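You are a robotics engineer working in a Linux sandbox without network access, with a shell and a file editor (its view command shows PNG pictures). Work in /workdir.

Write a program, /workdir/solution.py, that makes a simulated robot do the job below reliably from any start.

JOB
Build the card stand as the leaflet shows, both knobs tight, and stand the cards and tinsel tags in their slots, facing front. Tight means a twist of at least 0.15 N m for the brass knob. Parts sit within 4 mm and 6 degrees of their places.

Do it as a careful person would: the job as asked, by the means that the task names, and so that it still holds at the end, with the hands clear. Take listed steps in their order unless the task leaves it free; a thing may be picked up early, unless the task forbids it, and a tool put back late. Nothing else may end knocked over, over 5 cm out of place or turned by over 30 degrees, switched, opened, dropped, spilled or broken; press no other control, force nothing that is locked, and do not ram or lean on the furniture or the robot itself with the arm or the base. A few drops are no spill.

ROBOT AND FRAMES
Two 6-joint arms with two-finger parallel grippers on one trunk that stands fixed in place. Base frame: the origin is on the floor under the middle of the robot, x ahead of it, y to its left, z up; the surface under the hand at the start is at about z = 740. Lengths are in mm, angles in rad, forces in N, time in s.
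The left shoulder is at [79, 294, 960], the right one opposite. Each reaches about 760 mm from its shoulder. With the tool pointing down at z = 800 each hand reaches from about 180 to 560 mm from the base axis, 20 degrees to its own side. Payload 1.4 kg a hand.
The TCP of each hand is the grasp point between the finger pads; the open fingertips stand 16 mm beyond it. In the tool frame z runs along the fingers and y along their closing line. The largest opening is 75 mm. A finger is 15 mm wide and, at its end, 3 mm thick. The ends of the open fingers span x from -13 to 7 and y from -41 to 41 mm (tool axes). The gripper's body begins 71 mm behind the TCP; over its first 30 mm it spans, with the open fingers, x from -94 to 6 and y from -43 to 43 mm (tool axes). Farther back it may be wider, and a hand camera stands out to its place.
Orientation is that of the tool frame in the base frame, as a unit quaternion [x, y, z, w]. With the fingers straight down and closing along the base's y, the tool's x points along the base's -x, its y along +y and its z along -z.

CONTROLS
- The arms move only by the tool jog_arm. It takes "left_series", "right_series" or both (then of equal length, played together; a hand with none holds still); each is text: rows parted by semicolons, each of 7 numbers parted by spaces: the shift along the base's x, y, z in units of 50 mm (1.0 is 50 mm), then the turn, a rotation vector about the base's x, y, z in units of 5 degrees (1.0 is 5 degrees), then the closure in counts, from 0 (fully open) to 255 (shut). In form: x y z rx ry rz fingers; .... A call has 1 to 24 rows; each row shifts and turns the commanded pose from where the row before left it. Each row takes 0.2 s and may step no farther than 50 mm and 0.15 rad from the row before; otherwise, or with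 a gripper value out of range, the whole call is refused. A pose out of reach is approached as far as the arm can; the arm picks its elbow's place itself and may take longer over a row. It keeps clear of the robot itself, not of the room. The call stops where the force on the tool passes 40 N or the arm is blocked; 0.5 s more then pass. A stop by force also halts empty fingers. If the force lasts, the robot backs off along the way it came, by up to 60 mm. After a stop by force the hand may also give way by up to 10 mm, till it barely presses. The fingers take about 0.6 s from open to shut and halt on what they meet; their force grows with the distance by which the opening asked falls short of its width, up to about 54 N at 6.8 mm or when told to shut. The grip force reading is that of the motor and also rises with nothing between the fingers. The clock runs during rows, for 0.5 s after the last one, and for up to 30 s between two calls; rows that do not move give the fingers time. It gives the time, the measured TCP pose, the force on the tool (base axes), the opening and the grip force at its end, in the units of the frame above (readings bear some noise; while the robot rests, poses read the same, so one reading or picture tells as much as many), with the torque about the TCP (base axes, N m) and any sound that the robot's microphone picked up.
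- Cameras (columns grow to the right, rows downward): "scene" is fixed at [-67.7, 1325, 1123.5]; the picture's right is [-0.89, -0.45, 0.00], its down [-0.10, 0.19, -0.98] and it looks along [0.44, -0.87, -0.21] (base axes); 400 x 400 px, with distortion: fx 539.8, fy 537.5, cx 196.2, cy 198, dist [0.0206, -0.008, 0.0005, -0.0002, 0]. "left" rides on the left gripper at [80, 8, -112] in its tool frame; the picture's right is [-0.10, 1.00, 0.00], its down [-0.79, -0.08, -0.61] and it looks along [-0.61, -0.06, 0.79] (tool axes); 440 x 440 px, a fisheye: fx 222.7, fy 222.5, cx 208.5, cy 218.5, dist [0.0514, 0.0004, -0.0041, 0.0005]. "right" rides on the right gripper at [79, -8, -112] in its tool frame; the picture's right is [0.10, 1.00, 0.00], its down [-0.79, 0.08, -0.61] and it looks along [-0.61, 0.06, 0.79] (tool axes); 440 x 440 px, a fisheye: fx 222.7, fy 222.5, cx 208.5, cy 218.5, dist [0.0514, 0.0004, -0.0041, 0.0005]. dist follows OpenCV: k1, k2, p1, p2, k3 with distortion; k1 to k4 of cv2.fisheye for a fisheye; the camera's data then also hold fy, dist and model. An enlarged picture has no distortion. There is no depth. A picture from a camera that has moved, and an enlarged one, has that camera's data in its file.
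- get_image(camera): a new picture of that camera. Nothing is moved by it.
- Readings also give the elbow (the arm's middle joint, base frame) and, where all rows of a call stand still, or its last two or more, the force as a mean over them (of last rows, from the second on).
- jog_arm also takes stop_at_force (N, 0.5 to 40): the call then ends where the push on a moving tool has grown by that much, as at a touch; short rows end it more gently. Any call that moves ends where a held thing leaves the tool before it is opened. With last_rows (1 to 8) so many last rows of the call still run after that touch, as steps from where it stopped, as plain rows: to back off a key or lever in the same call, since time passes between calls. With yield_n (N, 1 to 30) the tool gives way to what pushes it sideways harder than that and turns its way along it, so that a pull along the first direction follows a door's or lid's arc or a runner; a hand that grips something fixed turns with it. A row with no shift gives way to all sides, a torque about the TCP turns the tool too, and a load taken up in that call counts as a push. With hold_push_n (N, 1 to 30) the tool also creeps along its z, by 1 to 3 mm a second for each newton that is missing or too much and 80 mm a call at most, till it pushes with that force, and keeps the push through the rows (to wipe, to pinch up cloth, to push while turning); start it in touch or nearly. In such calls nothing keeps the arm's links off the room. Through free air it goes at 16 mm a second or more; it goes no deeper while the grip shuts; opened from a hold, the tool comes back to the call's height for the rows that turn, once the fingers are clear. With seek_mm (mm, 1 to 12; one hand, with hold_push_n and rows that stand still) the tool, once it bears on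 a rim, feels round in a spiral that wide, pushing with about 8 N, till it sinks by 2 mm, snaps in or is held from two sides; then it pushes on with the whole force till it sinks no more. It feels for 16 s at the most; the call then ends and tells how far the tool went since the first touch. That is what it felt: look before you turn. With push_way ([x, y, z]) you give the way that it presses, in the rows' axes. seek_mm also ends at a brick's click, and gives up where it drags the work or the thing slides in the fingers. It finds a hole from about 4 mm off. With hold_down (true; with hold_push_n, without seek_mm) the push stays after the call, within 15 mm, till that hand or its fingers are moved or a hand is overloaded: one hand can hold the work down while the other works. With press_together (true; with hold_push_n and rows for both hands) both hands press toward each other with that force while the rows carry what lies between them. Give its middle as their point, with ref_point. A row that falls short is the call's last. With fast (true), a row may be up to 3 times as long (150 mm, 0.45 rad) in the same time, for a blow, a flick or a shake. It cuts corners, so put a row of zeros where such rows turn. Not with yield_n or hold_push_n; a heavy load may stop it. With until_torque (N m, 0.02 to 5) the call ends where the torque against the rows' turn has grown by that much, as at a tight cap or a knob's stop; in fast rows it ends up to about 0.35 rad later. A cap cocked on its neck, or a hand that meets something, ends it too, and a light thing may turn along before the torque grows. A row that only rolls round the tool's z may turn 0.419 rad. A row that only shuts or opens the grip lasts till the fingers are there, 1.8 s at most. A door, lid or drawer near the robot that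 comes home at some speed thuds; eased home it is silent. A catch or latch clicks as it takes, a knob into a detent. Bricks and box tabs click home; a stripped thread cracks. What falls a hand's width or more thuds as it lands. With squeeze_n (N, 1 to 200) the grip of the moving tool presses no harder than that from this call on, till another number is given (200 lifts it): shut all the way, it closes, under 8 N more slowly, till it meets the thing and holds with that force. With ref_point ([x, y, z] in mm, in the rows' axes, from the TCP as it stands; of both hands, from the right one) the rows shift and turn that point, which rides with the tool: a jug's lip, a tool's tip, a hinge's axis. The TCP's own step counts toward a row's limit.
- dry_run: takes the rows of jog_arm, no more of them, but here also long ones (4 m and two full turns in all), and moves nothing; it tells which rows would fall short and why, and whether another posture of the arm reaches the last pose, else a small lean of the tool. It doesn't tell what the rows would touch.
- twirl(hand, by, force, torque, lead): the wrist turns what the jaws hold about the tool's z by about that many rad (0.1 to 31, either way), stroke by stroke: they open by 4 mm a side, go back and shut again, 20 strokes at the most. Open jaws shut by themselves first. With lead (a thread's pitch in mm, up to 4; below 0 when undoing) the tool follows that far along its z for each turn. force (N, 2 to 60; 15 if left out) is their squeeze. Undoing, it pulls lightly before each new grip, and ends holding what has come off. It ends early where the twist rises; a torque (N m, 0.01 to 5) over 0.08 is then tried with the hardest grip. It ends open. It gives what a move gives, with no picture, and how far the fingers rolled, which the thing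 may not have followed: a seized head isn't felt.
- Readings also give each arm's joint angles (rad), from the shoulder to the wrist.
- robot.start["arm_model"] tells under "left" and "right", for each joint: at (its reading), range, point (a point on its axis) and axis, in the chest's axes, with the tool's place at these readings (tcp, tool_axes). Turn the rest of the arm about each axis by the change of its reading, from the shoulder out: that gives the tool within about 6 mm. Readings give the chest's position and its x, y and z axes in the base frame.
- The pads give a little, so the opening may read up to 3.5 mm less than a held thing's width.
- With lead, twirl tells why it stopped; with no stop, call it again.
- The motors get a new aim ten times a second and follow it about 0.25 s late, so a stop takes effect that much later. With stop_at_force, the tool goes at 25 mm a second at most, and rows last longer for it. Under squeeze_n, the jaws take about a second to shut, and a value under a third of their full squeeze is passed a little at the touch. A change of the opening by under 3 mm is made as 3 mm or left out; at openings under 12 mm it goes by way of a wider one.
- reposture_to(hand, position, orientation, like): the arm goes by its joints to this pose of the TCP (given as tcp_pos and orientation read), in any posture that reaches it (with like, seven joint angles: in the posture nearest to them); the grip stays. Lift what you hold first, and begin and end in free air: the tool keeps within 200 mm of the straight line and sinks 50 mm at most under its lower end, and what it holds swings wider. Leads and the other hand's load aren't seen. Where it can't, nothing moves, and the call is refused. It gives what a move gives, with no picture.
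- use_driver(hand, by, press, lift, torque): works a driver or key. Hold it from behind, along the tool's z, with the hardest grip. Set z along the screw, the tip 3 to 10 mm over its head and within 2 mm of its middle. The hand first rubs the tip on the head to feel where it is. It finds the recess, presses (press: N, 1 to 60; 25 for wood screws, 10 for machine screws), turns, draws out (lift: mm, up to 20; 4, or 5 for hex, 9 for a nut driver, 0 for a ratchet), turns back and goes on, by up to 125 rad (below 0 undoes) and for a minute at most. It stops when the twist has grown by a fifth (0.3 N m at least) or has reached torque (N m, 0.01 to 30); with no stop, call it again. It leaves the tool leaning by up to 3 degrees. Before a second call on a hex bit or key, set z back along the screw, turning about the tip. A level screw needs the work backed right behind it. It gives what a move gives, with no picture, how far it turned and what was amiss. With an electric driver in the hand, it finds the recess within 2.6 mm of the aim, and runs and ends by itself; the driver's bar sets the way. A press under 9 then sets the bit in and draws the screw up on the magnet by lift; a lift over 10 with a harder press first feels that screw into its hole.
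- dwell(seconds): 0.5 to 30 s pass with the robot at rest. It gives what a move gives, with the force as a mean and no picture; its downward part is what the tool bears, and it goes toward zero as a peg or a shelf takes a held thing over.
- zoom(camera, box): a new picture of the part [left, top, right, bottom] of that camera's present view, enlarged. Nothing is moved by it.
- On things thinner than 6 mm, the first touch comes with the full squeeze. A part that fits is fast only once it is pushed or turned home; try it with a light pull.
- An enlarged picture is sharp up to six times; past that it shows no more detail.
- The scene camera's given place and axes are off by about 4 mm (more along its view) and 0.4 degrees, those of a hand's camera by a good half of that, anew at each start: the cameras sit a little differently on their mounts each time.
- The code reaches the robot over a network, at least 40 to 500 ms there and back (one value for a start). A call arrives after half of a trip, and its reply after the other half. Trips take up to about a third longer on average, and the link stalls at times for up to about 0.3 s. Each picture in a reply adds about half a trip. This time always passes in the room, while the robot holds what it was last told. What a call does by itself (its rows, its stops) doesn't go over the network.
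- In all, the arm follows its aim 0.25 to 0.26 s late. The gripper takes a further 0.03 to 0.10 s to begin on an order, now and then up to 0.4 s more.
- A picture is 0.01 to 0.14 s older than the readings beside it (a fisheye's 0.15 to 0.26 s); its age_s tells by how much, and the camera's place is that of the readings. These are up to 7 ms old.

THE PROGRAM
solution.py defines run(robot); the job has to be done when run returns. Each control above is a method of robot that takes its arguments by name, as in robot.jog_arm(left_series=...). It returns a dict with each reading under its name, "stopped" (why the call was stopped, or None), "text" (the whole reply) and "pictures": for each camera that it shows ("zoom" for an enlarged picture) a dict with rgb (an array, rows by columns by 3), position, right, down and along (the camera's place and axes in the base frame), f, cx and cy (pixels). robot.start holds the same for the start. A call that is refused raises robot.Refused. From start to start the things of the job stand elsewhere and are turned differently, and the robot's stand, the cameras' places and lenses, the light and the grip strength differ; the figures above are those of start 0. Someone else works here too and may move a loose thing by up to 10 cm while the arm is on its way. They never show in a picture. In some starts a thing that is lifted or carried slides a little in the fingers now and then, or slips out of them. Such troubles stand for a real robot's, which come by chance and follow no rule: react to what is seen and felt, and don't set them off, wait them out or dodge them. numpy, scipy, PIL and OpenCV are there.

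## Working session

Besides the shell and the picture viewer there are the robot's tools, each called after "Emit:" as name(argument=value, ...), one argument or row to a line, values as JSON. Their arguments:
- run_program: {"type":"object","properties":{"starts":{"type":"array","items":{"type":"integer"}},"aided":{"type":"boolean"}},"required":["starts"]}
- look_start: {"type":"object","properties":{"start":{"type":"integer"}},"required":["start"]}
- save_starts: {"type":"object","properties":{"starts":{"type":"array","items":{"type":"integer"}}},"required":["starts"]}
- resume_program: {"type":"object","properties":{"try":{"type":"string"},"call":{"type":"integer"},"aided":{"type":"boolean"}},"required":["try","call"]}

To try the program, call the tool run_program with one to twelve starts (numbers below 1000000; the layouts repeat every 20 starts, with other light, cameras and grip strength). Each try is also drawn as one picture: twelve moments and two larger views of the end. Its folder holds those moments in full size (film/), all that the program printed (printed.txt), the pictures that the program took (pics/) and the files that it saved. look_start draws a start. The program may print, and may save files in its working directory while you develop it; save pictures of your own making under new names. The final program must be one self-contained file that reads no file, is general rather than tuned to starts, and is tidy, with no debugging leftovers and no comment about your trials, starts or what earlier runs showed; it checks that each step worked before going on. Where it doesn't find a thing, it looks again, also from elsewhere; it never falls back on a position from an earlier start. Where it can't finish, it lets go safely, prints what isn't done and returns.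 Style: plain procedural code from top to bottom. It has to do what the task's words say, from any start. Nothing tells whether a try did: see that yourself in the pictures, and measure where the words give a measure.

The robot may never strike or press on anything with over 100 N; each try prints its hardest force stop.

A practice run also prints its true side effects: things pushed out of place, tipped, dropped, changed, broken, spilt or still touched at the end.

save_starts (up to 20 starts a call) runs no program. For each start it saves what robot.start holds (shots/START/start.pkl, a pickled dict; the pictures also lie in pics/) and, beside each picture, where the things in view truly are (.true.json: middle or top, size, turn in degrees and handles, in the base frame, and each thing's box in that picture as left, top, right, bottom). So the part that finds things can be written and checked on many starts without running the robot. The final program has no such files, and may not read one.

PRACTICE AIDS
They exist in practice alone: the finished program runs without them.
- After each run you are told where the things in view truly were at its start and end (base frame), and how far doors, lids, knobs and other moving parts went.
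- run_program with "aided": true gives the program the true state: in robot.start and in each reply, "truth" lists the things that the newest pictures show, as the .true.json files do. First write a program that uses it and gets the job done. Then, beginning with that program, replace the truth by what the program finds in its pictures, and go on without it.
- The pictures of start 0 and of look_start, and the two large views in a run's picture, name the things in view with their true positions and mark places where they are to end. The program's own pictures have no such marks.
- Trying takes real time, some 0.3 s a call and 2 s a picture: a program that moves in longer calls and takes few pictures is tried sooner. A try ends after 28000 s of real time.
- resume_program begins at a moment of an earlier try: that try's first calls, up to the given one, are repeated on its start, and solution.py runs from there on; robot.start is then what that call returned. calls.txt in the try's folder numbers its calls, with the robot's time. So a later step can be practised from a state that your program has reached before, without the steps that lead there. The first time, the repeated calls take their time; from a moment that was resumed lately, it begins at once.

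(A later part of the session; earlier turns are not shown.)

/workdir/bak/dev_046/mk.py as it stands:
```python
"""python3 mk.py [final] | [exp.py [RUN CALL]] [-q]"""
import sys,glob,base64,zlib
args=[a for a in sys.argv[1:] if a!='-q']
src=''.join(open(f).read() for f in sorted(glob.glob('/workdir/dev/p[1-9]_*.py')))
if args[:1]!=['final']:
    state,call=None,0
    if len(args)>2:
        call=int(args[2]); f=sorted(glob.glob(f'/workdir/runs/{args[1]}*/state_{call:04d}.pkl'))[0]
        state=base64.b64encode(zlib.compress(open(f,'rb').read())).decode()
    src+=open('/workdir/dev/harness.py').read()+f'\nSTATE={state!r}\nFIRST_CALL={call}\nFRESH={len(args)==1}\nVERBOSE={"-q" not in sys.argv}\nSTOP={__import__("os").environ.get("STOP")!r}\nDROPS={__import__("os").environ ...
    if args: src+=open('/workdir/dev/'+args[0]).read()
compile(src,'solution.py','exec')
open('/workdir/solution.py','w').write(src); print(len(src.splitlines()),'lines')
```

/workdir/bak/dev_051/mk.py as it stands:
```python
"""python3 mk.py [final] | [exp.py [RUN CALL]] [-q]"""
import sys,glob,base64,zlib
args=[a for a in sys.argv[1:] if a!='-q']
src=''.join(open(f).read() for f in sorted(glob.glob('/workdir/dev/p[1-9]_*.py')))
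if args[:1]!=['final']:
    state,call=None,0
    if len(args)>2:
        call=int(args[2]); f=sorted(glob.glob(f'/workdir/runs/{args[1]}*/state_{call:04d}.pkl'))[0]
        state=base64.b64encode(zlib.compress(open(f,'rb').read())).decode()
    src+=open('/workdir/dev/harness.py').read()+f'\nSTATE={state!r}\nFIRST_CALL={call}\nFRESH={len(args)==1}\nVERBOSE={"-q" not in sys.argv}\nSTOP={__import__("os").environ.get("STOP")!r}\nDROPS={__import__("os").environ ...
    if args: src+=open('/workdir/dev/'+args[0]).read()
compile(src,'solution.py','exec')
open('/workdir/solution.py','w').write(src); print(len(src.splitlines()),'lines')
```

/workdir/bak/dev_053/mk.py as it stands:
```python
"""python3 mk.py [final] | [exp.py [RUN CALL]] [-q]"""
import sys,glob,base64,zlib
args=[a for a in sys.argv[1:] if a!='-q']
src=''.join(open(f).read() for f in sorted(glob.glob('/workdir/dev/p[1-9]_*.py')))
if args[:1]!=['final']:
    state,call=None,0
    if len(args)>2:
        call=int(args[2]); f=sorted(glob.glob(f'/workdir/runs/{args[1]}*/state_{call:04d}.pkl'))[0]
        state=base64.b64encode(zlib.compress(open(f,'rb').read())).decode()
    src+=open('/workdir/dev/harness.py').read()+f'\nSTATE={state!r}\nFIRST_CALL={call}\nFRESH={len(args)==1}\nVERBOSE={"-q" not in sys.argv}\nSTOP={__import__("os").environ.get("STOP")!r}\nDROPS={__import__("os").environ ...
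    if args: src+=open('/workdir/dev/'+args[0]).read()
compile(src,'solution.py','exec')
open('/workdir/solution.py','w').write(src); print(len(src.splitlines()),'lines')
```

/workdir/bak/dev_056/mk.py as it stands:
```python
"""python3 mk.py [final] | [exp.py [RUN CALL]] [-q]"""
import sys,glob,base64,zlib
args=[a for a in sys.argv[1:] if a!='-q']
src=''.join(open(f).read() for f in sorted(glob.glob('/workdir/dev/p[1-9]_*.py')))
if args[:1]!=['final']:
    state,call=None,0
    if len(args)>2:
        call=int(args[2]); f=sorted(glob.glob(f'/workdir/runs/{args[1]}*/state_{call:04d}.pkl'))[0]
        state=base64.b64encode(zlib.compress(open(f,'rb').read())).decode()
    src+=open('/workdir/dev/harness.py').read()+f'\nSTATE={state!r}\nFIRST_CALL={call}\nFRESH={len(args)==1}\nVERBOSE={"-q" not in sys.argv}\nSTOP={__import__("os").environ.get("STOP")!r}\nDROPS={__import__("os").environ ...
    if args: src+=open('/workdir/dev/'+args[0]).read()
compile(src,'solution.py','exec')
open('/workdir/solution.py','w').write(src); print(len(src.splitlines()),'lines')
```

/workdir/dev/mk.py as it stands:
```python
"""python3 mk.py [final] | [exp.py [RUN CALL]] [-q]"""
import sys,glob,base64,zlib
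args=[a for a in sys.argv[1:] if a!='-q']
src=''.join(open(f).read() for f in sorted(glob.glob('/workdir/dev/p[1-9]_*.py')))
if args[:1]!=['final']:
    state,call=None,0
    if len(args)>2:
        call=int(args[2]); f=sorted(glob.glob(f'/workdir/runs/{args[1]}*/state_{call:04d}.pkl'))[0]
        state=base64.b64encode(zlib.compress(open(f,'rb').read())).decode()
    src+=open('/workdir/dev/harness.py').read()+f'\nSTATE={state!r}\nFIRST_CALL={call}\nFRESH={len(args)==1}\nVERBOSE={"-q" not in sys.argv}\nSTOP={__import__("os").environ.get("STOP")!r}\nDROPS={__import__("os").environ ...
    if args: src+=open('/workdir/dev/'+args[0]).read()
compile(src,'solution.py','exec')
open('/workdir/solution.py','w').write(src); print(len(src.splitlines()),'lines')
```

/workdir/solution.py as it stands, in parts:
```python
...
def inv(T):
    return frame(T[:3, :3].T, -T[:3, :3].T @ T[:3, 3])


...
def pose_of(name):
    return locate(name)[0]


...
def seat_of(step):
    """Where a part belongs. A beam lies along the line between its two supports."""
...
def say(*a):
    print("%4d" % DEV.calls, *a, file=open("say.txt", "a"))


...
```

```bash
cd /workdir/dev; sed -n 1,350p p8_job.py
```

```text
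# ---------------------------------------------------------------- taking hold and letting go

def look(camera, names, points):
    """Measures these things in one picture. Gives their fits."""
    pic = take_picture(camera, points)
    return [measure(camera, pic, name) for name in names]


def holds(hand, width):
    return max(width - 4.5, 0.7) < now.reply[hand + "_width"] < width + 4


def pinch(hand, goal, back, width, within=2):
    """Brings the open hand, which stands off from a pose, to that pose and shuts it on something so wide.
    Gives how far from the pose it was."""
    settle(hand, goal @ back, PAD, goal[:3, 2], (6,) * 3, 2)
    if now.arms[hand].opening > width + 8:
        settle(hand, goal, PAD, goal[:3, 2], (within,) * 3, 3, straight(hand, goal, goal @ back))
    else:                                    # the fingers have little room, and feel to and fro for it
        settle(hand, goal @ shift(0, 0, -16), PAD, goal[:3, 2], (1, 1, 2), 3, straight(hand, goal @ shift(0, 0, -16), goal @ back))
        path = [joints_for(hand, goal @ shift(0, 0, -z))[0] for z in np.interp(range(24), (0, 19, 23), (14, 4, 0))]
        creep(hand, path, [give(hand, q, goal[:3, 3], 5.5 * np.sin(k * np.pi / 3) * (k < 21) * goal[:3, 1]) for k, q in enumerate(path)])
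    off = pose_step(inv(goal) @ pose_of(hand))
    if np.linalg.norm(off[:3]) > 6:
        raise Trouble("the %s hand does not get to its grip" % hand)
    set_opening(hand, 0)
    if not holds(hand, width):
        raise Trouble("the %s hand did not shut on what it should" % hand)
    return off


def release(hand, opening, back):
    """Takes the strain off the arm, opens the fingers and draws the hand back."""
    send({hand: aims_along(hand, [joints_now(hand)])[-1:]})
    set_opening(hand, opening)
    follow(hand, straight(hand, pose_of(hand) @ back), 0.4)


def close_on(hand, name, grip, askew=0):
    arm, opening = now.arms[hand], now.arms[hand].opening
    try:
        off = pinch(hand, pose_of(name) @ turn_z(askew) @ grip.pose, grip.back, grip.width)
    except Trouble:
        release(hand, opening, grip.back)
        raise
    held = grip.pose @ step_pose(off * (1, 0, 1, 0, 1, 0))
    turn = adjoint(held @ PAD)
    doubt = np.diag(np.linalg.solve(turn, np.linalg.solve(turn, relation(name, hand)[2]).T)) * (2, 0, 2, 0, 2, 0)
    put(name, hand, inv(held), turn @ (spread((1.5, 0.4, 1.5), (0.7, 1.5, 0.7)) + np.diag(doubt)) @ turn.T)
    arm.held, arm.width = name, grip.width


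def take_hold(name, places):
    """Grips a part where it is, with a view to placing it in one of these ways. Gives the hand."""
    def seen():
        pic = take_picture(hand, corners_of(name), 30)
        if thing.parent:
            measure(hand, pic, thing.parent, whole=True)
        return measure(hand, pic, name)

    thing = now.things[name]
    if thing.parent is None:
        refind(name)
    pick = choose_pick(name, places)
    hand, ready = pick.hand, pick.tool @ pick.grip.back
    relabel(name, pick.twin)
    now.arms[hand].opening = pick.opening
    travel(hand, joints_for(hand, ready)[0])
    fit = seen()
    if fit.weight < 3:                       # it is hidden from here
        go_and_view(hand, [name], corners_of(name), False)
        fit = seen()
        travel(hand, joints_for(hand, ready)[0])
    if not fit.good:
        raise Trouble("the %s is not where it was" % name)
    thing.source = thing.parent, thing.pose
    close_on(hand, name, pick.grip, pick.askew)
    return hand


def pick_up(name, places):
    parent, hand = now.things[name].parent, take_hold(name, places)
    start = shift(*(pose_of(hand) @ PAD)[:3, 3])
    lift, pivot = make_step(name, [(None, start)], 0), inv(pose_of(name)) @ start
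    glide(hand, lift, pivot, ramp((0, 0, 0), (0, 35, 0), 12), (2.5, 2.5), period=4)
    if now.reply[hand + "_contact_force"][2] < -6.5 or parent == "rack" and (pose_of(name) @ pivot - start)[2, 3] < 17:
        glide(hand, lift, pivot, ramp((0, 30, 0), (0, 0, 0), 12), (2.5, 2.5), period=4)
        let_go(hand, parent)
        raise Trouble("the %s does not come free" % name)
    return hand


def let_go(hand, parent):
    arm, back = now.arms[hand], present_grip(hand).back
    attach(arm.held, parent)
    arm.held = None
    release(hand, arm.width + 12, back)


def hand_over(hand, grip, meeting):
    taker, name = other(hand), now.arms[hand].held
    travel(hand, meeting)
    now.arms[taker].opening = grip.width + 20
    travel(taker, joints_for(taker, pose_of(name) @ grip.pose @ grip.back)[0], alone=True)
    fits = [look(camera, [name], corners_of(name))[0] for camera in (hand, taker)]
    if not any(fit.good for fit in fits):
        raise Trouble("the %s is not seen in the hand" % name)
    back = present_grip(hand).back
    close_on(taker, name, grip)
    now.arms[hand].held = None
    set_opening(hand, now.arms[hand].width + 16)
    follow(hand, straight(hand, pose_of(hand) @ back), 0.4)
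    return taker


def set_down(hand, places=()):
    name, tool = now.arms[hand].held, choose_spot(hand, places)
    travel(hand, joints_for(hand, shift(0, 0, 30) @ tool)[0])
    settle(hand, tool, PAD, -UP, (4, 4, 2), 2, straight(hand, tool))
    let_go(hand, None)
    loosen(name, spread(5, 5))


# ---------------------------------------------------------------- sliding the base and the rack within reach

def slide(name, grips, width, slack, goals, lift=0):
    """Takes a thing that stands on the table in these grips ({hand: the tool's pose in it}) and slides it to each goal,
    with the held end raised by so many mm."""
    back = shift(0, 0, -40)
    for hand, grip in grips.items():
        now.arms[hand].opening = width + slack
        travel(hand, joints_for(hand, pose_of(name) @ grip @ back)[0], alone=len(grips) > 1 and hand == HANDS[1])
        fit = fit_thing(hand, take_picture(hand), name, whole=True)
        say("   close look", fit.matched, pretty(fit.step))
        if not fit.good or fit.matched < 0.6 - 0.015 * now.whim:
            raise Trouble("the %s is not where it was" % name)
        take_in(fit)
    start, lags = pose_of(name), {hand: np.zeros(3) for hand in grips}
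    try:
        for hand, grip in grips.items():
            pinch(hand, start @ grip, back, width, slack / 5)
        for goal in goals:
            step, push = pose_step(inv(start) @ goal), 3.5 * unit((goal - start)[:3, 3] + lift / 2 * UP)
            poses = [shift(0, 0, lift) @ start @ step_pose(step * part) for part in np.linspace(0, 1, 3 + int(np.linalg.norm(step[:3]) / 6))[1:]]
            lags = {hand: lags[hand] * UP for hand in grips}
            for _ in range(4):
                aims = {hand: [] for hand in grips}
                for (hand, grip), T in product(grips.items(), poses):
                    q = joints_for(hand, T @ grip)[0]
                    aims[hand].append(aim_at(hand, q, give(hand, q, (T @ grip @ PAD)[:3, 3], lags[hand], push)))
                if send(aims, stop_at_force=25):
                    raise Trouble("the %s does not slide" % name)
                short = {hand: ((poses[-1] @ grip - pose_of(hand)) @ PAD)[:3, 3] * (1, 1, lift > 0) for hand, grip in grips.items()}
                say("     short", short, now.reply[hand + "_width"], now.reply[hand + "_contact_force"])
                if all(np.linalg.norm(way * (1, 1, 2)) < 5 for way in short.values()):
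                    break
                lags, poses = {hand: lags[hand] + np.clip(short[hand], -20, 20) for hand in grips}, poses[-1:] * 3
            start = goal
    finally:
        hand = next(iter(grips))
        put(name, None, shift(*(pose_of(hand) @ inv(grips[hand]) - start)[:2, 3], 0) @ start, spread((8, 8, 2), (0.3, 0.3, 2)))
        for hand in grips:
            release(hand, width + slack, back)
    refind(name)


def stops_for_base():
    """The values of x to slide the base to, so that the hands reach the top bar. The post tray in front of it
    is moved along only where that is needed, and by 3 cm at the most."""
    touch = apply(pose_of("post tray"), [(41, -162, 0), (41, 106, 0)])[:, 0] + 85
    x = max(455, min(touch.max() + 16, 480), touch.mean() - 16)
    return [x - 16, x] if x < touch.max() + 10 else [x]


def draw_base(stops):
    """Slides the base toward the robot by its two sockets."""
    _, y, z = pose_of("base")[:3, 3]
    grips = {hand: shift(65, 148 * SIDE[hand], 44) @ tool_pose((0, 0, 0), 0, 45) @ inv(PAD) for hand in HANDS}
    turn = turn_z(np.interp(stops[-1], (475, 500), (0, 4)) * np.sign(-10 - y))      # this eases the wrist at the top bar
    for hand, grip in grips.items():         # a look from farther off keeps the close one from being misread
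        travel(hand, joints_for(hand, pose_of("base") @ grip @ shift(0, 0, -130 - 10 * now.whim))[0])
        measure(hand, take_picture(hand), "base", whole=True)
    slide("base", grips, 32, 26, [shift(x, y, z) @ turn for x in stops])
    if len(stops) > 1:
        refind("post tray")


def slide_rack(goal, lift=0):
    """Slides the rack by the wall between the two slots that held the sides. A lift comes first."""
    way = (goal - pose_of("rack"))[:2, 3]
    if np.linalg.norm(way) > 15:
        goals = [shift(*-way, 0) @ goal, goal] if lift else [goal]
        slide("rack", {"right": shift(40, 38, 19) @ tool_pose((0, 0, 0), -90) @ inv(PAD)}, 70, 5, goals, lift)


# ---------------------------------------------------------------- setting a part into its seat

SWAY = {"side": spread(0.3, (0.05, 1.2, 0.1)), "post": spread(0.2, (0.6, 0.6, 0.1)), "bar": spread((2, 2, 0.2), (0.1, 0.7, 0.5))}


def glide(hand, step, pivot, poses, sweep, push=(0, 0, 0), twist=0.0, period=6):
    """Leads a pose that rides on the held part through these poses over its seat, pushing (N), while the wrist
    sweeps it to and fro in turning directions (mm across and along) and twists it (N mm)."""
    seat, tool, path, extras = seat_of(step) @ step.aside, inv(now.things[step.name].pose @ pivot), [], []
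    for k, pose in enumerate(poses):
        phase, fade = 2 * np.pi * (k + 1) / period, min(1, (len(poses) - 1 - k) / 3)
        way = np.array([np.sin(phase), np.sin(0.75 * phase), 0]) * (*sweep, 0) * fade
        force = step.push + (push - step.push) * min(1, (k + 1) / 4)
        path.append(joints_for(hand, seat @ pose @ tool)[0])
        extras.append(give(hand, path[-1], (seat @ pose)[:3, 3], seat[:3, :3] @ way, seat[:3, :3] @ force, twist * np.sin(0.6 * phase) * fade))
    step.push = np.array(push)
    creep(hand, path, extras)
    say("     glide ", pretty(pose_step(inv(seat_of(step)) @ pose_of(step.name) @ pivot)), np.array(end_heights(step)), now.reply[hand + "_contact_force"])


def ramp(start, end, count):
    """Poses from one (y, z, tilt) to another."""
    return [shift(0, y, z) @ turn_x(tilt) for y, z, tilt in np.linspace(start, end, count + 1)[1:]]


def lower(hand, step, top, bottom, rows, sweep, **options):
    """Lowers the upright part between two heights over its seat. Gives the height of its higher end."""
    glide(hand, step, np.eye(4), ramp((0, top, 0), (0, bottom, 0), rows), sweep, **options)
    return end_heights(step).max()


def end_offsets(step):
    """How far the two ends of a part's foot are from their places."""
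    return apply(inv(seat_of(step)) @ pose_of(step.name), ends_of(step.name)) - ends_of(step.name)


def end_heights(step):
    return end_offsets(step)[:, 2]


def is_seated(step, height=2.8):
    off = off_seat(step)
    say("   seated?", step.name, pretty(off), end_heights(step))
    return np.all((end_offsets(step) < (4, 6, height)) & (end_offsets(step) > (-4, -6, -7))) and np.linalg.norm(off[3:]) < 6 * DEG


def hover(hand, step, pivot, pose, recheck, within):
    """Brings a pose that rides on the held part to rest at a pose over its seat, by the cameras."""
    def goal():
        point = now.things[step.name].pose @ pivot
        return seat_of(step) @ step.aside @ pose @ inv(point), point

    step.push = np.zeros(3)
    settle(hand, *goal(), -UP, (4, 4, 3), 2)
    recheck()
    if np.any(np.abs(miss(hand, *goal())[:3]) > within) or np.linalg.norm(miss(hand, *goal())[3:]) > 0.6 * DEG:
        settle(hand, *goal(), -UP, within, 3)


def slot_in(hand, step, recheck):
    """Dips one corner of a flat part into its slot, slides it to the slot's end, and rights the part."""
    half, rim, tool = MODELS[now.things[step.name].kind]["high"][1], step.depth, inv(now.things[step.name].pose)
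    slant, wrist = min(4.5, np.degrees(5 / half)), apply(inv(seat_of(step)), arm_chain(hand, joints_now(hand))[1][4])

    def merit(end):
        margin = joints_for(hand, seat_of(step) @ shift(0, 0, rim) @ turn_x(-end * slant) @ tool)[1]
        return min(100 * margin, 10) + end * wrist[1] / 10

    end = max((-1, 1), key=merit)
    corner, tilt, inset, wall = shift(0, end * half, 0), -end * slant, end * (half - 4), end * (half + 1.5)
    hover(hand, step, corner, shift(0, inset, rim + 4) @ turn_x(tilt), recheck, (1.2, 2, 1.5))
    glide(hand, step, corner, ramp((inset, rim + 3, tilt), (inset, rim - 7.5, tilt), 23), (5, 1))
    if end_heights(step).min() > rim - 2.5:
        return False
    for push, deep in ((0.7, rim - 8.5), (1.5, rim - 9.5)):
        poses = ramp((inset, deep + 1, tilt), (wall, deep, tilt), 6) + ramp((wall, deep, tilt), (wall, deep, 0), 12)
        glide(hand, step, corner, poses, (2.5, 1), (0, end * push, 0), period=4)
        if end_heights(step).max() < rim - 2.5:
            lower(hand, step, deep, -1.5, 8, (2.5, 2), period=4)
            return True
        if end * off_seat(step)[1] > 5:
            step.sink += 2.5
            break
    return False


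def lay_in(hand, step, recheck):
    """Lowers a rail into the notches of the sides, feeling to and fro for them."""
    rim = step.depth
    hover(hand, step, np.eye(4), shift(0, 0, rim + 4), recheck, (1, 0.9, 2.5))
    glide(hand, step, np.eye(4), ramp((0, rim + 3, 0), (0, 10, 0), 6) + ramp((0, 10, 0), (0, 2, 0), 16), (4.5, 1), twist=90)
    if end_heights(step).max() > 8.5:
        return False
    if end_heights(step).max() > 3.5:        # its own notches are not yet over the sides, which sway along with it
        lower(hand, step, 5, 1, 24, (2, 10))
    return lower(hand, step, 1, -3, 8, (2.5, 4), period=4) < 5.5


def stand_in(hand, step, recheck):
    """Dips one corner of a post into its socket, presses it into the socket's corner, and rights the post.
    The corner is one away from the wrist: only that way can a slanted hand push without lifting the foot."""
    rim, tool, room = step.depth, inv(now.things[step.name].pose), fixtures()
    wrist = unit(apply(inv(seat_of(step)), arm_chain(hand, joints_now(hand))[1][4]))[:2]

    def lean(way, part=1.0):
        return turn_x(-8 * part * way[1]) @ turn_y(8 * part * way[0])

    def merit(way):
        q, margin = joints_for(hand, seat_of(step) @ shift(0, 0, rim) @ lean(way) @ tool)
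        return min(100 * margin, 2 * clearance(hand, q, 14, room), 10) - 5 * way @ wrist + now.rng.random()

    def poses(start, end, count):
        return [shift(*way * out, z) @ lean(way, part) for out, z, part in np.linspace(start, end, count + 1)[1:]]

    way = max(np.array(list(product((-1, 1), (-1, 1)))), key=merit)
    corner = shift(*7 * way, 0)
    hover(hand, step, corner, shift(*2.5 * way, rim + 3) @ lean(way), recheck, (1.2, 1.2, 2))
    glide(hand, step, corner, poses((2, rim + 2, 1), (1.5, rim - 3.5, 1), 8), (0, 0), (0, 0, -0.3))
    glide(hand, step, corner, poses((2, rim - 3.5, 1), (8, rim - 6, 1), 12), (2, 2), (*0.65 * way, -1.2), period=4)
    if np.abs(end_offsets(step).mean(0)[:2]).max() > 7:
        step.sink += 4
        return False
    glide(hand, step, corner, poses((8, rim - 6, 1), (7, rim - 13, -0.1), 18), (1.5, 1.5), (*0.45 * way, -1.2), 40, 4)
    if end_heights(step).max() > rim - 7.5 or np.abs(end_offsets(step).mean(0)[:2]).max() > 8:
        return False
    lower(hand, step, rim - 13, -1.5, 12, (1.5, 1.5), period=4)
    return True


def thread_on(hand, step, recheck):
    """Lowers the bar over both studs. These sway too freely to be felt for."""
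    rim = step.depth
    hover(hand, step, np.eye(4), shift(0, 0, rim + 3), recheck, (0.8, 0.8, 2))
    return (lower(hand, step, rim + 2, rim - 5, 8, (0, 0)) < rim - 2 and lower(hand, step, rim - 5, rim - 11, 10, (2, 2)) < rim - 8
            and lower(hand, step, rim - 11, -1.5, 14, (1.5, 1.5), period=4) < 8)


def come_over(hand, step, stay=True):
    """Brings the held part over its seat and measures both, with the other hand's camera from as many places as it takes.
    Gives a function that measures them again."""
    name, watcher, thing = step.name, other(hand), now.things[step.name]
    supports = [n for n, _ in step.supports]
    travel(hand, joints_for(hand, seat_of(step) @ shift(0, 0, step.depth + 22) @ inv(thing.pose))[0])
    (half, top), low = MODELS[thing.kind]["high"][1:], -40 if thing.kind == "knob" else -10
    wide, near = (apply(seat_of(step), list(product((-15, 15), (-half - 12, half + 12), (low, step.depth + 25 + up))))
                  for up in (top, min(top, 50)))
    busy = [seat_of(step) @ turn_z(angle) @ inv(thing.pose) @ shift(0, 0, -back)
            for angle in ((20, -35, -90) if thing.kind == "knob" else (0,)) for back in (0, 45)]

    def recheck(points=near):
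        fits = np.array([[fit.good for fit in look(camera, supports + [name], points)] for camera in (hand, watcher)])
        if not fits[:, -1].any():
            raise Trouble("the %s is not seen" % name)
```

```bash
cd /workdir/dev; sed -n 351,680p p8_job.py
```

```text
        if not fits[:, :-1].any():
            raise Trouble("the place for the %s is not seen" % name)

    let_sway(step)
    go_and_view(watcher, [name] + supports, wide, stay, busy)
    recheck(wide)
    for _ in range(2):
        say("   doubt", doubt_about([name] + supports))
        if doubt_about([name] + supports) > 0.8:
            go_and_view(watcher, [name] + supports, near, busy=busy)
            look(watcher, supports + [name], near)
    return recheck


def let_sway(step):
    """The sides and posts have play in the base, so they and the bar may have moved at any touch."""
    for name, _ in step.supports:
        if now.things[name].kind in SWAY:
            loosen(name, SWAY[now.things[name].kind])


def spiral(k):
    """The k-th of some small shifts that spread evenly round the origin."""
    return turn_z(137.5 * k) @ shift(0.55 * np.sqrt(k), 0, 0) @ turn_z(-137.5 * k)


def insert(hand, step):
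    name, kind = step.name, now.things[step.name].kind
    way_in = lay_in if kind.endswith("rail") else {"post": stand_in, "bar": thread_on}.get(kind, slot_in)
    for attempt in range(6):
        if attempt % 3 == 0:
            step.sink = 0
            recheck = come_over(hand, step, attempt == 0)
        step.aside = spiral(attempt)
        down = way_in(hand, step, recheck)
        loosen(name, play_of(name) / 4)
        if down:
            recheck()
            if way_in is slot_in and step.depth / 2 < end_heights(step).max() < step.depth - 2:      # it has turned in the fingers
                lower(hand, step, step.depth / 2, -3, 10, (2.5, 2), period=4)
                recheck()
            if is_seated(step, 3.3 if way_in is lay_in else step.depth / 2):
                break
        lower(hand, step, end_heights(step).min(), step.depth + 12, 12, (2, 2), period=4)
        let_sway(step)
    else:
        raise Trouble("the %s does not go in" % name)
    step.sink = 0
    let_go(hand, carrier_of(step))
    loosen(name, play_of(name))
    if not sits_right(step, other(hand)):
        raise Trouble("the %s does not sit right" % name)


def sits_right(step, hand):
    """Tells whether this hand's camera, from where it is or from other places, shows a part in its seat, and takes that in."""
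    name, supports = step.name, [n for n, _ in step.supports]
    tilt = (0.3, 0.3, 2) if now.things[name].kind == "post" else (0.2 if len(supports) > 1 else 1.5, 3, 2)
    for attempt in range(3):
        if attempt:
            go_and_view(hand, [name] + supports, corners_of(name), False)
        if look(hand, supports + [name], corners_of(name))[-1].good and is_seated(step):
            correct(relation(name, now.things[name].parent)[1], -off_seat(step), np.linalg.inv(spread((0.7, 0.7, 0.3), tilt)))
            return True
        loosen(name, play_of(name))
    return False


# ---------------------------------------------------------------- screwing a knob on
# The top bar is too high for a hand that points straight down, so the slanted hand circles round the stud.

THREAD_PITCH = 1.0
LEAST_TWIST, FIRM_TWIST = 0.3, 0.42       # as read, with about 0.08 N m of the joints' friction


def round_stud(step, grip, angle, height):
    """The tool's pose in a grip on a knob that is turned so far and stands so high over its seat."""
    return seat_of(step) @ step.aside @ shift(0, 0, height) @ turn_z(angle) @ grip


def stroke_range(hand, step, grip):
    """The angles between which the hand can circle."""
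    room, ends = fixtures([step.name, "bar", "post 0", "post 1"]), []
    for way in (5, -5):
        angle = 0
        while abs(angle) < 90:
            q, margin = joints_for(hand, round_stud(step, grip, angle + way, 0))
            if min(margin, joints_for(hand, round_stud(step, grip, angle + way, step.depth))[1]) < 0.1 or clearance(hand, q, 44, room) < 8:
                break
            angle += way
        ends.append(angle)
    return ends


def circle(hand, step, grip, start, end, height, push=0.0):
    """Takes the hand round the stud, pressing down (N). Gives the twist that it then bears against a clockwise turn (N m)."""
    parts = np.interp(np.linspace(0, 1, 3 + int(abs(end - start) / 8))[1:], (0, 0.1, 0.85, 1), (0, 0.06, 0.92, 1))
    path = [joints_for(hand, round_stud(step, grip, start + part * (end - start), height))[0] for part in parts]
    creep(hand, path, [give(hand, q, seat_of(step)[:3, 3] + 15 * UP, np.zeros(3), -push * UP) for q in path])
    strain = (arm_joints(hand, now.arms[hand].aim)[0] + now.arms[hand].sag - read_joints(hand)) * STIFFNESS / 1000
    T = inv(seat_of(step)) @ pose_of(hand) @ inv(grip)
    say("     circle %.0f" % end, T[:3, 3], "ang %.1f" % heading(T), "j6 %.2f" % strain[5], now.reply[hand + "_wrist_torque"][2], now.reply[hand + "_width"], now.reply["text"].split("sound")[-1][:60] if "sound" in now.reply["text"] else "")
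    return now.reply[hand + "_wrist_torque"][2]


def round_knob(step):
    return apply(seat_of(step), list(product((-25, 25), (-40, 40), (-40, 45))))


def knob_gaps(step, lifts=(0,)):
    """How far each camera sees the knob stand over the bar, whose end it may have lifted by one of these heights.
    A picture tells little of the depth, so the knob is taken to be where the line of sight passes nearest to the stud."""
    gaps, hole, thing = [], step.supports[0][1], now.things["bar"]
    rest, far_end = thing.pose, shift(0, -hole[1, 3], 0)
    for camera in HANDS:
        pic, fits = take_picture(camera, round_knob(step)), []
        knob = fit_thing(camera, pic, step.name, extra=spread((2, 2, 3), 2))
        for lift in lifts:
            thing.pose = rest @ far_end @ turn_x(lift / (2 * hole[1, 3]) / DEG) @ inv(far_end)
            fits.append(fit_thing(camera, pic, "bar", extra=spread((2, 2, 3), 0.8)))
        thing.pose, bar = rest, max(fits, key=lambda fit: fit.merit)
        off = (inv(bar.pose) @ knob.pose - hole)[:3, 3]
        sight = unit((inv(bar.pose) @ (knob.pose - pose_of(camera + " camera")))[:3, 3])
        if knob.good and bar.good and knob.weight > 5 and abs(sight[2]) < 0.8:
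            gaps.append(off[2] - sight[2] * (off[:2] @ sight[:2]) / (sight[:2] @ sight[:2]))
        say("     gap", camera[0], off, sight[2].round(1), ["m%.2f w%.0f" % (fit.matched, fit.weight) for fit in (knob, bar)], np.array(gaps))
    return gaps


def leave_knob(hand, step, angle, height):
    """Opens the fingers, circles back to where the wrist has room, and draws the hand off."""
    send({hand: aims_along(hand, [joints_now(hand)])[-1:]}, squeeze_n=200)
    set_opening(hand, 44)
    circle(hand, step, step.grip, angle, 0, height)
    follow(hand, straight(hand, pose_of(hand) @ shift(0, 0, -45)), 0.4)


def start_thread(hand, step):
    """Sets the held knob on its stud and turns it, till a light pull shows that the thread has caught."""
    name, rim = step.name, step.depth
    for attempt in range(9):
        if attempt % 3 == 0:
            recheck = come_over(hand, step, attempt == 0)
        step.aside = spiral(attempt)
        hover(hand, step, np.eye(4), shift(0, 0, rim + 6), recheck, (0.8, 0.8, 2))
        if lower(hand, step, rim + 5, rim - 2.5, 9, (0, 0)) > rim - 1:       # it stands on the stud's tip: feel round
            lower(hand, step, rim - 2.5, rim - 2.5, 24, (5, 5), push=-0.8 * UP)
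        grip = inv(now.things[name].pose)
        step.hand, step.grip = hand, shift(0, 0, 14.5) @ frame(grip[:3, :3]) @ inv(PAD)
        last = stroke_range(hand, step, grip)[1]
        circle(hand, step, grip, 0, last, rim - 2, 2)
        loosen(name, play_of(name) / 8)
        for height in (rim + 8, rim + 13):
            circle(hand, step, grip, last, last, height)
            gaps = knob_gaps(step, (0, 5, 10, 15)) or [rim + 2]
            gap = np.mean(gaps) if np.ptp(gaps) < 4 else max(gaps)
            if abs(gap - rim - 1.5) > 2:
                break
        if gap < rim + 1.5:
            circle(hand, step, grip, last, last, rim - 2)
            put(name, "bar", step.supports[0][1] @ shift(0, 0, rim - 2), spread((1, 1, 1.5), 2))
            now.arms[hand].held = None
            return leave_knob(hand, step, last, rim - 2)
        follow(hand, straight(hand, shift(0, 0, 10) @ pose_of(hand)), 0.3)
        circle(hand, step, grip, last, 0, rim + 17)
        let_sway(step)
    raise Trouble("the %s does not catch the thread" % name)


def aim_at_knob(hand, step):
    """The arm's error changes with its posture, so the hand's own camera tells from close by where to circle."""
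    fit = fit_thing(hand, take_picture(hand, round_knob(step)), "bar", True, spread((8, 8, 1.5), 0.5))
    if fit.good and fit.matched > 0.6:
        step.aside = shift(*(inv(seat_of(step)) @ fit.pose @ step.supports[0][1])[:2, 3], 0)
    say("   aim", fit.matched, step.aside[:2, 3])


def tighten(step):
    """Screws the knob down stroke by stroke in a light grip. Once it bears on the bar, the hardest grip turns it
    in short steps till the twist is well over the one asked for."""
    name, hand, grip = step.name, step.hand, step.grip
    first, last = stroke_range(hand, step, grip)
    say("range", first, last, grip[:3, 2])
    now.arms[hand].opening, angle, twist, gap, least_gap = 44, 0, 0.0, step.depth, step.depth
    travel(hand, joints_for(hand, round_stud(step, grip, 0, 1) @ shift(0, 0, -45))[0])
    busy = [round_stud(step, grip, angle, 1) @ shift(0, 0, -back) for angle in np.linspace(first, last, 3) for back in (0, 45)]
    let_sway(step)
    go_and_view(other(hand), [name, "bar"], round_knob(step), busy=busy)
    for camera in (other(hand), hand):
        look(camera, ["bar", name], round_knob(step))
    settle(hand, round_stud(step, grip, 0, 1), PAD, grip[:3, 2], (2, 2, 2), 3, straight(hand, round_stud(step, grip, 0, 1)))
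    aim_at_knob(hand, step)
    try:
        for stroke in range(45):
            set_opening(hand, 42)
            circle(hand, step, grip, angle, first, 1)
            if stroke % 3 == 0 or twist > 0.18:
                gap = min(knob_gaps(step) or [gap], key=lambda seen: abs(seen - gap))
                now.things[name].pose[2, 3] = step.supports[0][1][2, 3] + np.clip(gap, 0, step.depth)
            angle, least_gap = first, min(least_gap, gap + 0.3)
            goal, firm, twists = round_stud(step, grip, first, 1), twist > 0.18 or least_gap < 0, []
            if np.linalg.norm(miss(hand, goal, PAD)[:3]) > 2.5:
                settle(hand, goal, PAD, -UP, (2, 2, 2), 2)
            set_opening(hand, 0, squeeze_n=200 if firm else 15)
            if now.reply[hand + "_width"] < 18:
                raise Trouble("the %s is not on its stud" % name)
            for end in np.linspace(first, last, 12 if firm else 5 if gap < 1.8 else 2)[1:]:
                twists.append(circle(hand, step, grip, angle, end, 1, 1.5))
                angle, twist = end, np.median(twists[-3:]) if firm else twists[-1]
                if (len(twists) > 2 and twist > FIRM_TWIST) if firm else twist > 0.18:
                    break
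            if firm and gap < 2.5 and twist > LEAST_TWIST:
                return
            gap, least_gap = np.add((gap, least_gap), THREAD_PITCH * (angle - first) / 360)
        raise Trouble("the %s does not get tight" % name)
    finally:
        leave_knob(hand, step, angle, 1)


# ---------------------------------------------------------------- one step of the leaflet

def fit_part(step):
    name, thing = step.name, now.things[step.name]
    for leeway in (0, 2, 3.5):
        places = places_for(step, grips_of(thing.kind), leeway=leeway)
        if cheapest(places, fixtures([name]), [12], 2)[1:]:
            break
    for _ in range(6):
        hand = thing.parent if thing.parent in HANDS else pick_up(name, places)
        place, grip, meeting = choose_handover(hand, step, places)
        if place:
            relabel(name, inv(place.twin))
            return (start_thread if thing.kind == "knob" else insert)(hand, step)
        if grip:
            hand_over(hand, grip, meeting)
        elif not is_card(name):
            set_down(hand, places)
    raise Trouble("no way to place the " + name)


def do_step(step):
    step.sink = 0
    if now.things[step.name].kind == "knob":
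        for k, y in enumerate((148, -148)):      # the posts sway with the bar now, and show best where its holes are
            put("post %d" % k, "bar", shift(0, y, -170), spread(0.1, 0.1))
        if holder_of(step.name) != "base":
            fit_part(step)
        tighten(step)
    elif holder_of(step.name) != "base" or not (is_seated(step) or sits_right(step, HANDS[int(seat_of(step)[1, 3] < 0)])):
        fit_part(step)


def do_first_step(step, stops):
    """Draws the base near before the first side goes in. That takes both hands, so a held side goes back into the rack."""
    if pose_of("base")[0, 3] > stops[-1] + 12 and holder_of(step.name) != "base":
        if holder_of(step.name) in HANDS:
            insert(holder_of(step.name), make_step(step.name, [("rack", shift(0, 0, 6))], 14))
        draw_base(stops)
    do_step(step)


def confirm(step):
    """Looks at a part once more, and puts it back if it has left its seat."""
    if holder_of(step.name) not in HANDS:
        refind(step.name)
    do_step(step)


def press_home(rail):
    """A push on a rail's overhang may have levered its other end up. The card nearest to that end serves to press it down."""
    for hand in HANDS:
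        loosen(rail.name, play_of(rail.name) / 4)
        go_and_view(hand, [rail.name, "side 0", "side 1"], corners_of(rail.name), False)
        look(hand, ["side 0", "side 1", rail.name], corners_of(rail.name))
    if is_seated(rail, 4):
        return
    end = ends_of(rail.name)[np.argmax(end_heights(rail))]
    name = min(riders(rail.name)[1:], key=lambda name: abs(now.things[name].pose[1, 3] - end[1]))
    hand, slot = take_hold(name, []), now.steps[name].supports[0][1]
    handle = make_step(name, [("base", inv(pose_of("base")) @ seat_of(rail) @ slot)], 0)
    try:
        lower(hand, handle, end_heights(handle).max(), -6, 24, (6, 6))
    finally:
        let_go(hand, rail.name)
        put(rail.name, "base", inv(pose_of("base")) @ seat_of(rail), play_of(rail.name))
        put(name, rail.name, slot, play_of(name))
    raise Trouble("the %s had to be pressed down" % rail.name)


def take_stock(name):
    """After a trouble, finds the base again, and finds out whether a part is still in the hand, or else where it is."""
    for hand in HANDS:
        bend_elbow(hand)
    thing, step = now.things[name], now.steps.get(name)
    hand = thing.parent
    if hand in HANDS:
        loosen(name, play_of(name))
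        if not holds(hand, now.arms[hand].width):
            now.arms[hand].held, (x, y, _) = None, corners_of(name).mean(0)
            seat = carrier_of(step), inv(pose_of(carrier_of(step))) @ seat_of(step) @ shift(0, 0, 3)
            for parent, pose in (seat, thing.source):          # it may have stayed in its seat, or where it was taken
                if np.linalg.norm((pose_of(parent) @ pose - pose_of(name))[:3, 3]) < 50:
                    put(name, parent, pose, spread((1, 2, 3), 2))
                    break
            else:
                put(name, None, shift(x, y, TABLE_Z) @ ways_to_lie(thing.kind)[0], spread(30, 20))
    refind("base")
    if name != "base" and holder_of(name) not in HANDS:
        refind(name)


def try_to(action, name, *arguments):
    """Tells whether an action on a thing worked within a few attempts."""
    for attempt in range(10):
        now.whim = 2.5 * min(attempt, 3)     # a new attempt prefers other grips
        try:
            if attempt:
                now.meetings = {hand: [] for hand in HANDS}
                doubt_arms(0.03 * (attempt > 1))
                take_stock(name)
            action(*arguments)
            return True
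        except Exception as trouble:
            print("%s: %s" % (name, trouble))
            say("TROUBLE", name, trouble if isinstance(trouble, Trouble) else traceback.format_exc())
    return False
```

```bash
cd /workdir/dev; python3 - <<'E'
import re
s=open('mk.py').read()
if 'strain' not in s:
    s=s.replace("compile(src,'solution.py','exec')","else:\n    src=''.join(l for l in src.splitlines(True) if not l.strip().startswith(('say(','strain = ','T = inv(seat_of(step)) @ pose_of(hand) @ inv(grip)')))\ncompile(src,'solution.py','exec')")
    open('mk.py','w').write(s)
E
python3 mk.py final; grep -n "say\|pretty\|traceback" ../solution.py; cp ../solution.py ../bak/final_056.py; python3 mk.py; df -h /workdir | tail -1
```

```text
2436 lines
2585 lines
/dev/vda        252G  7.6G   74G  10% /
```

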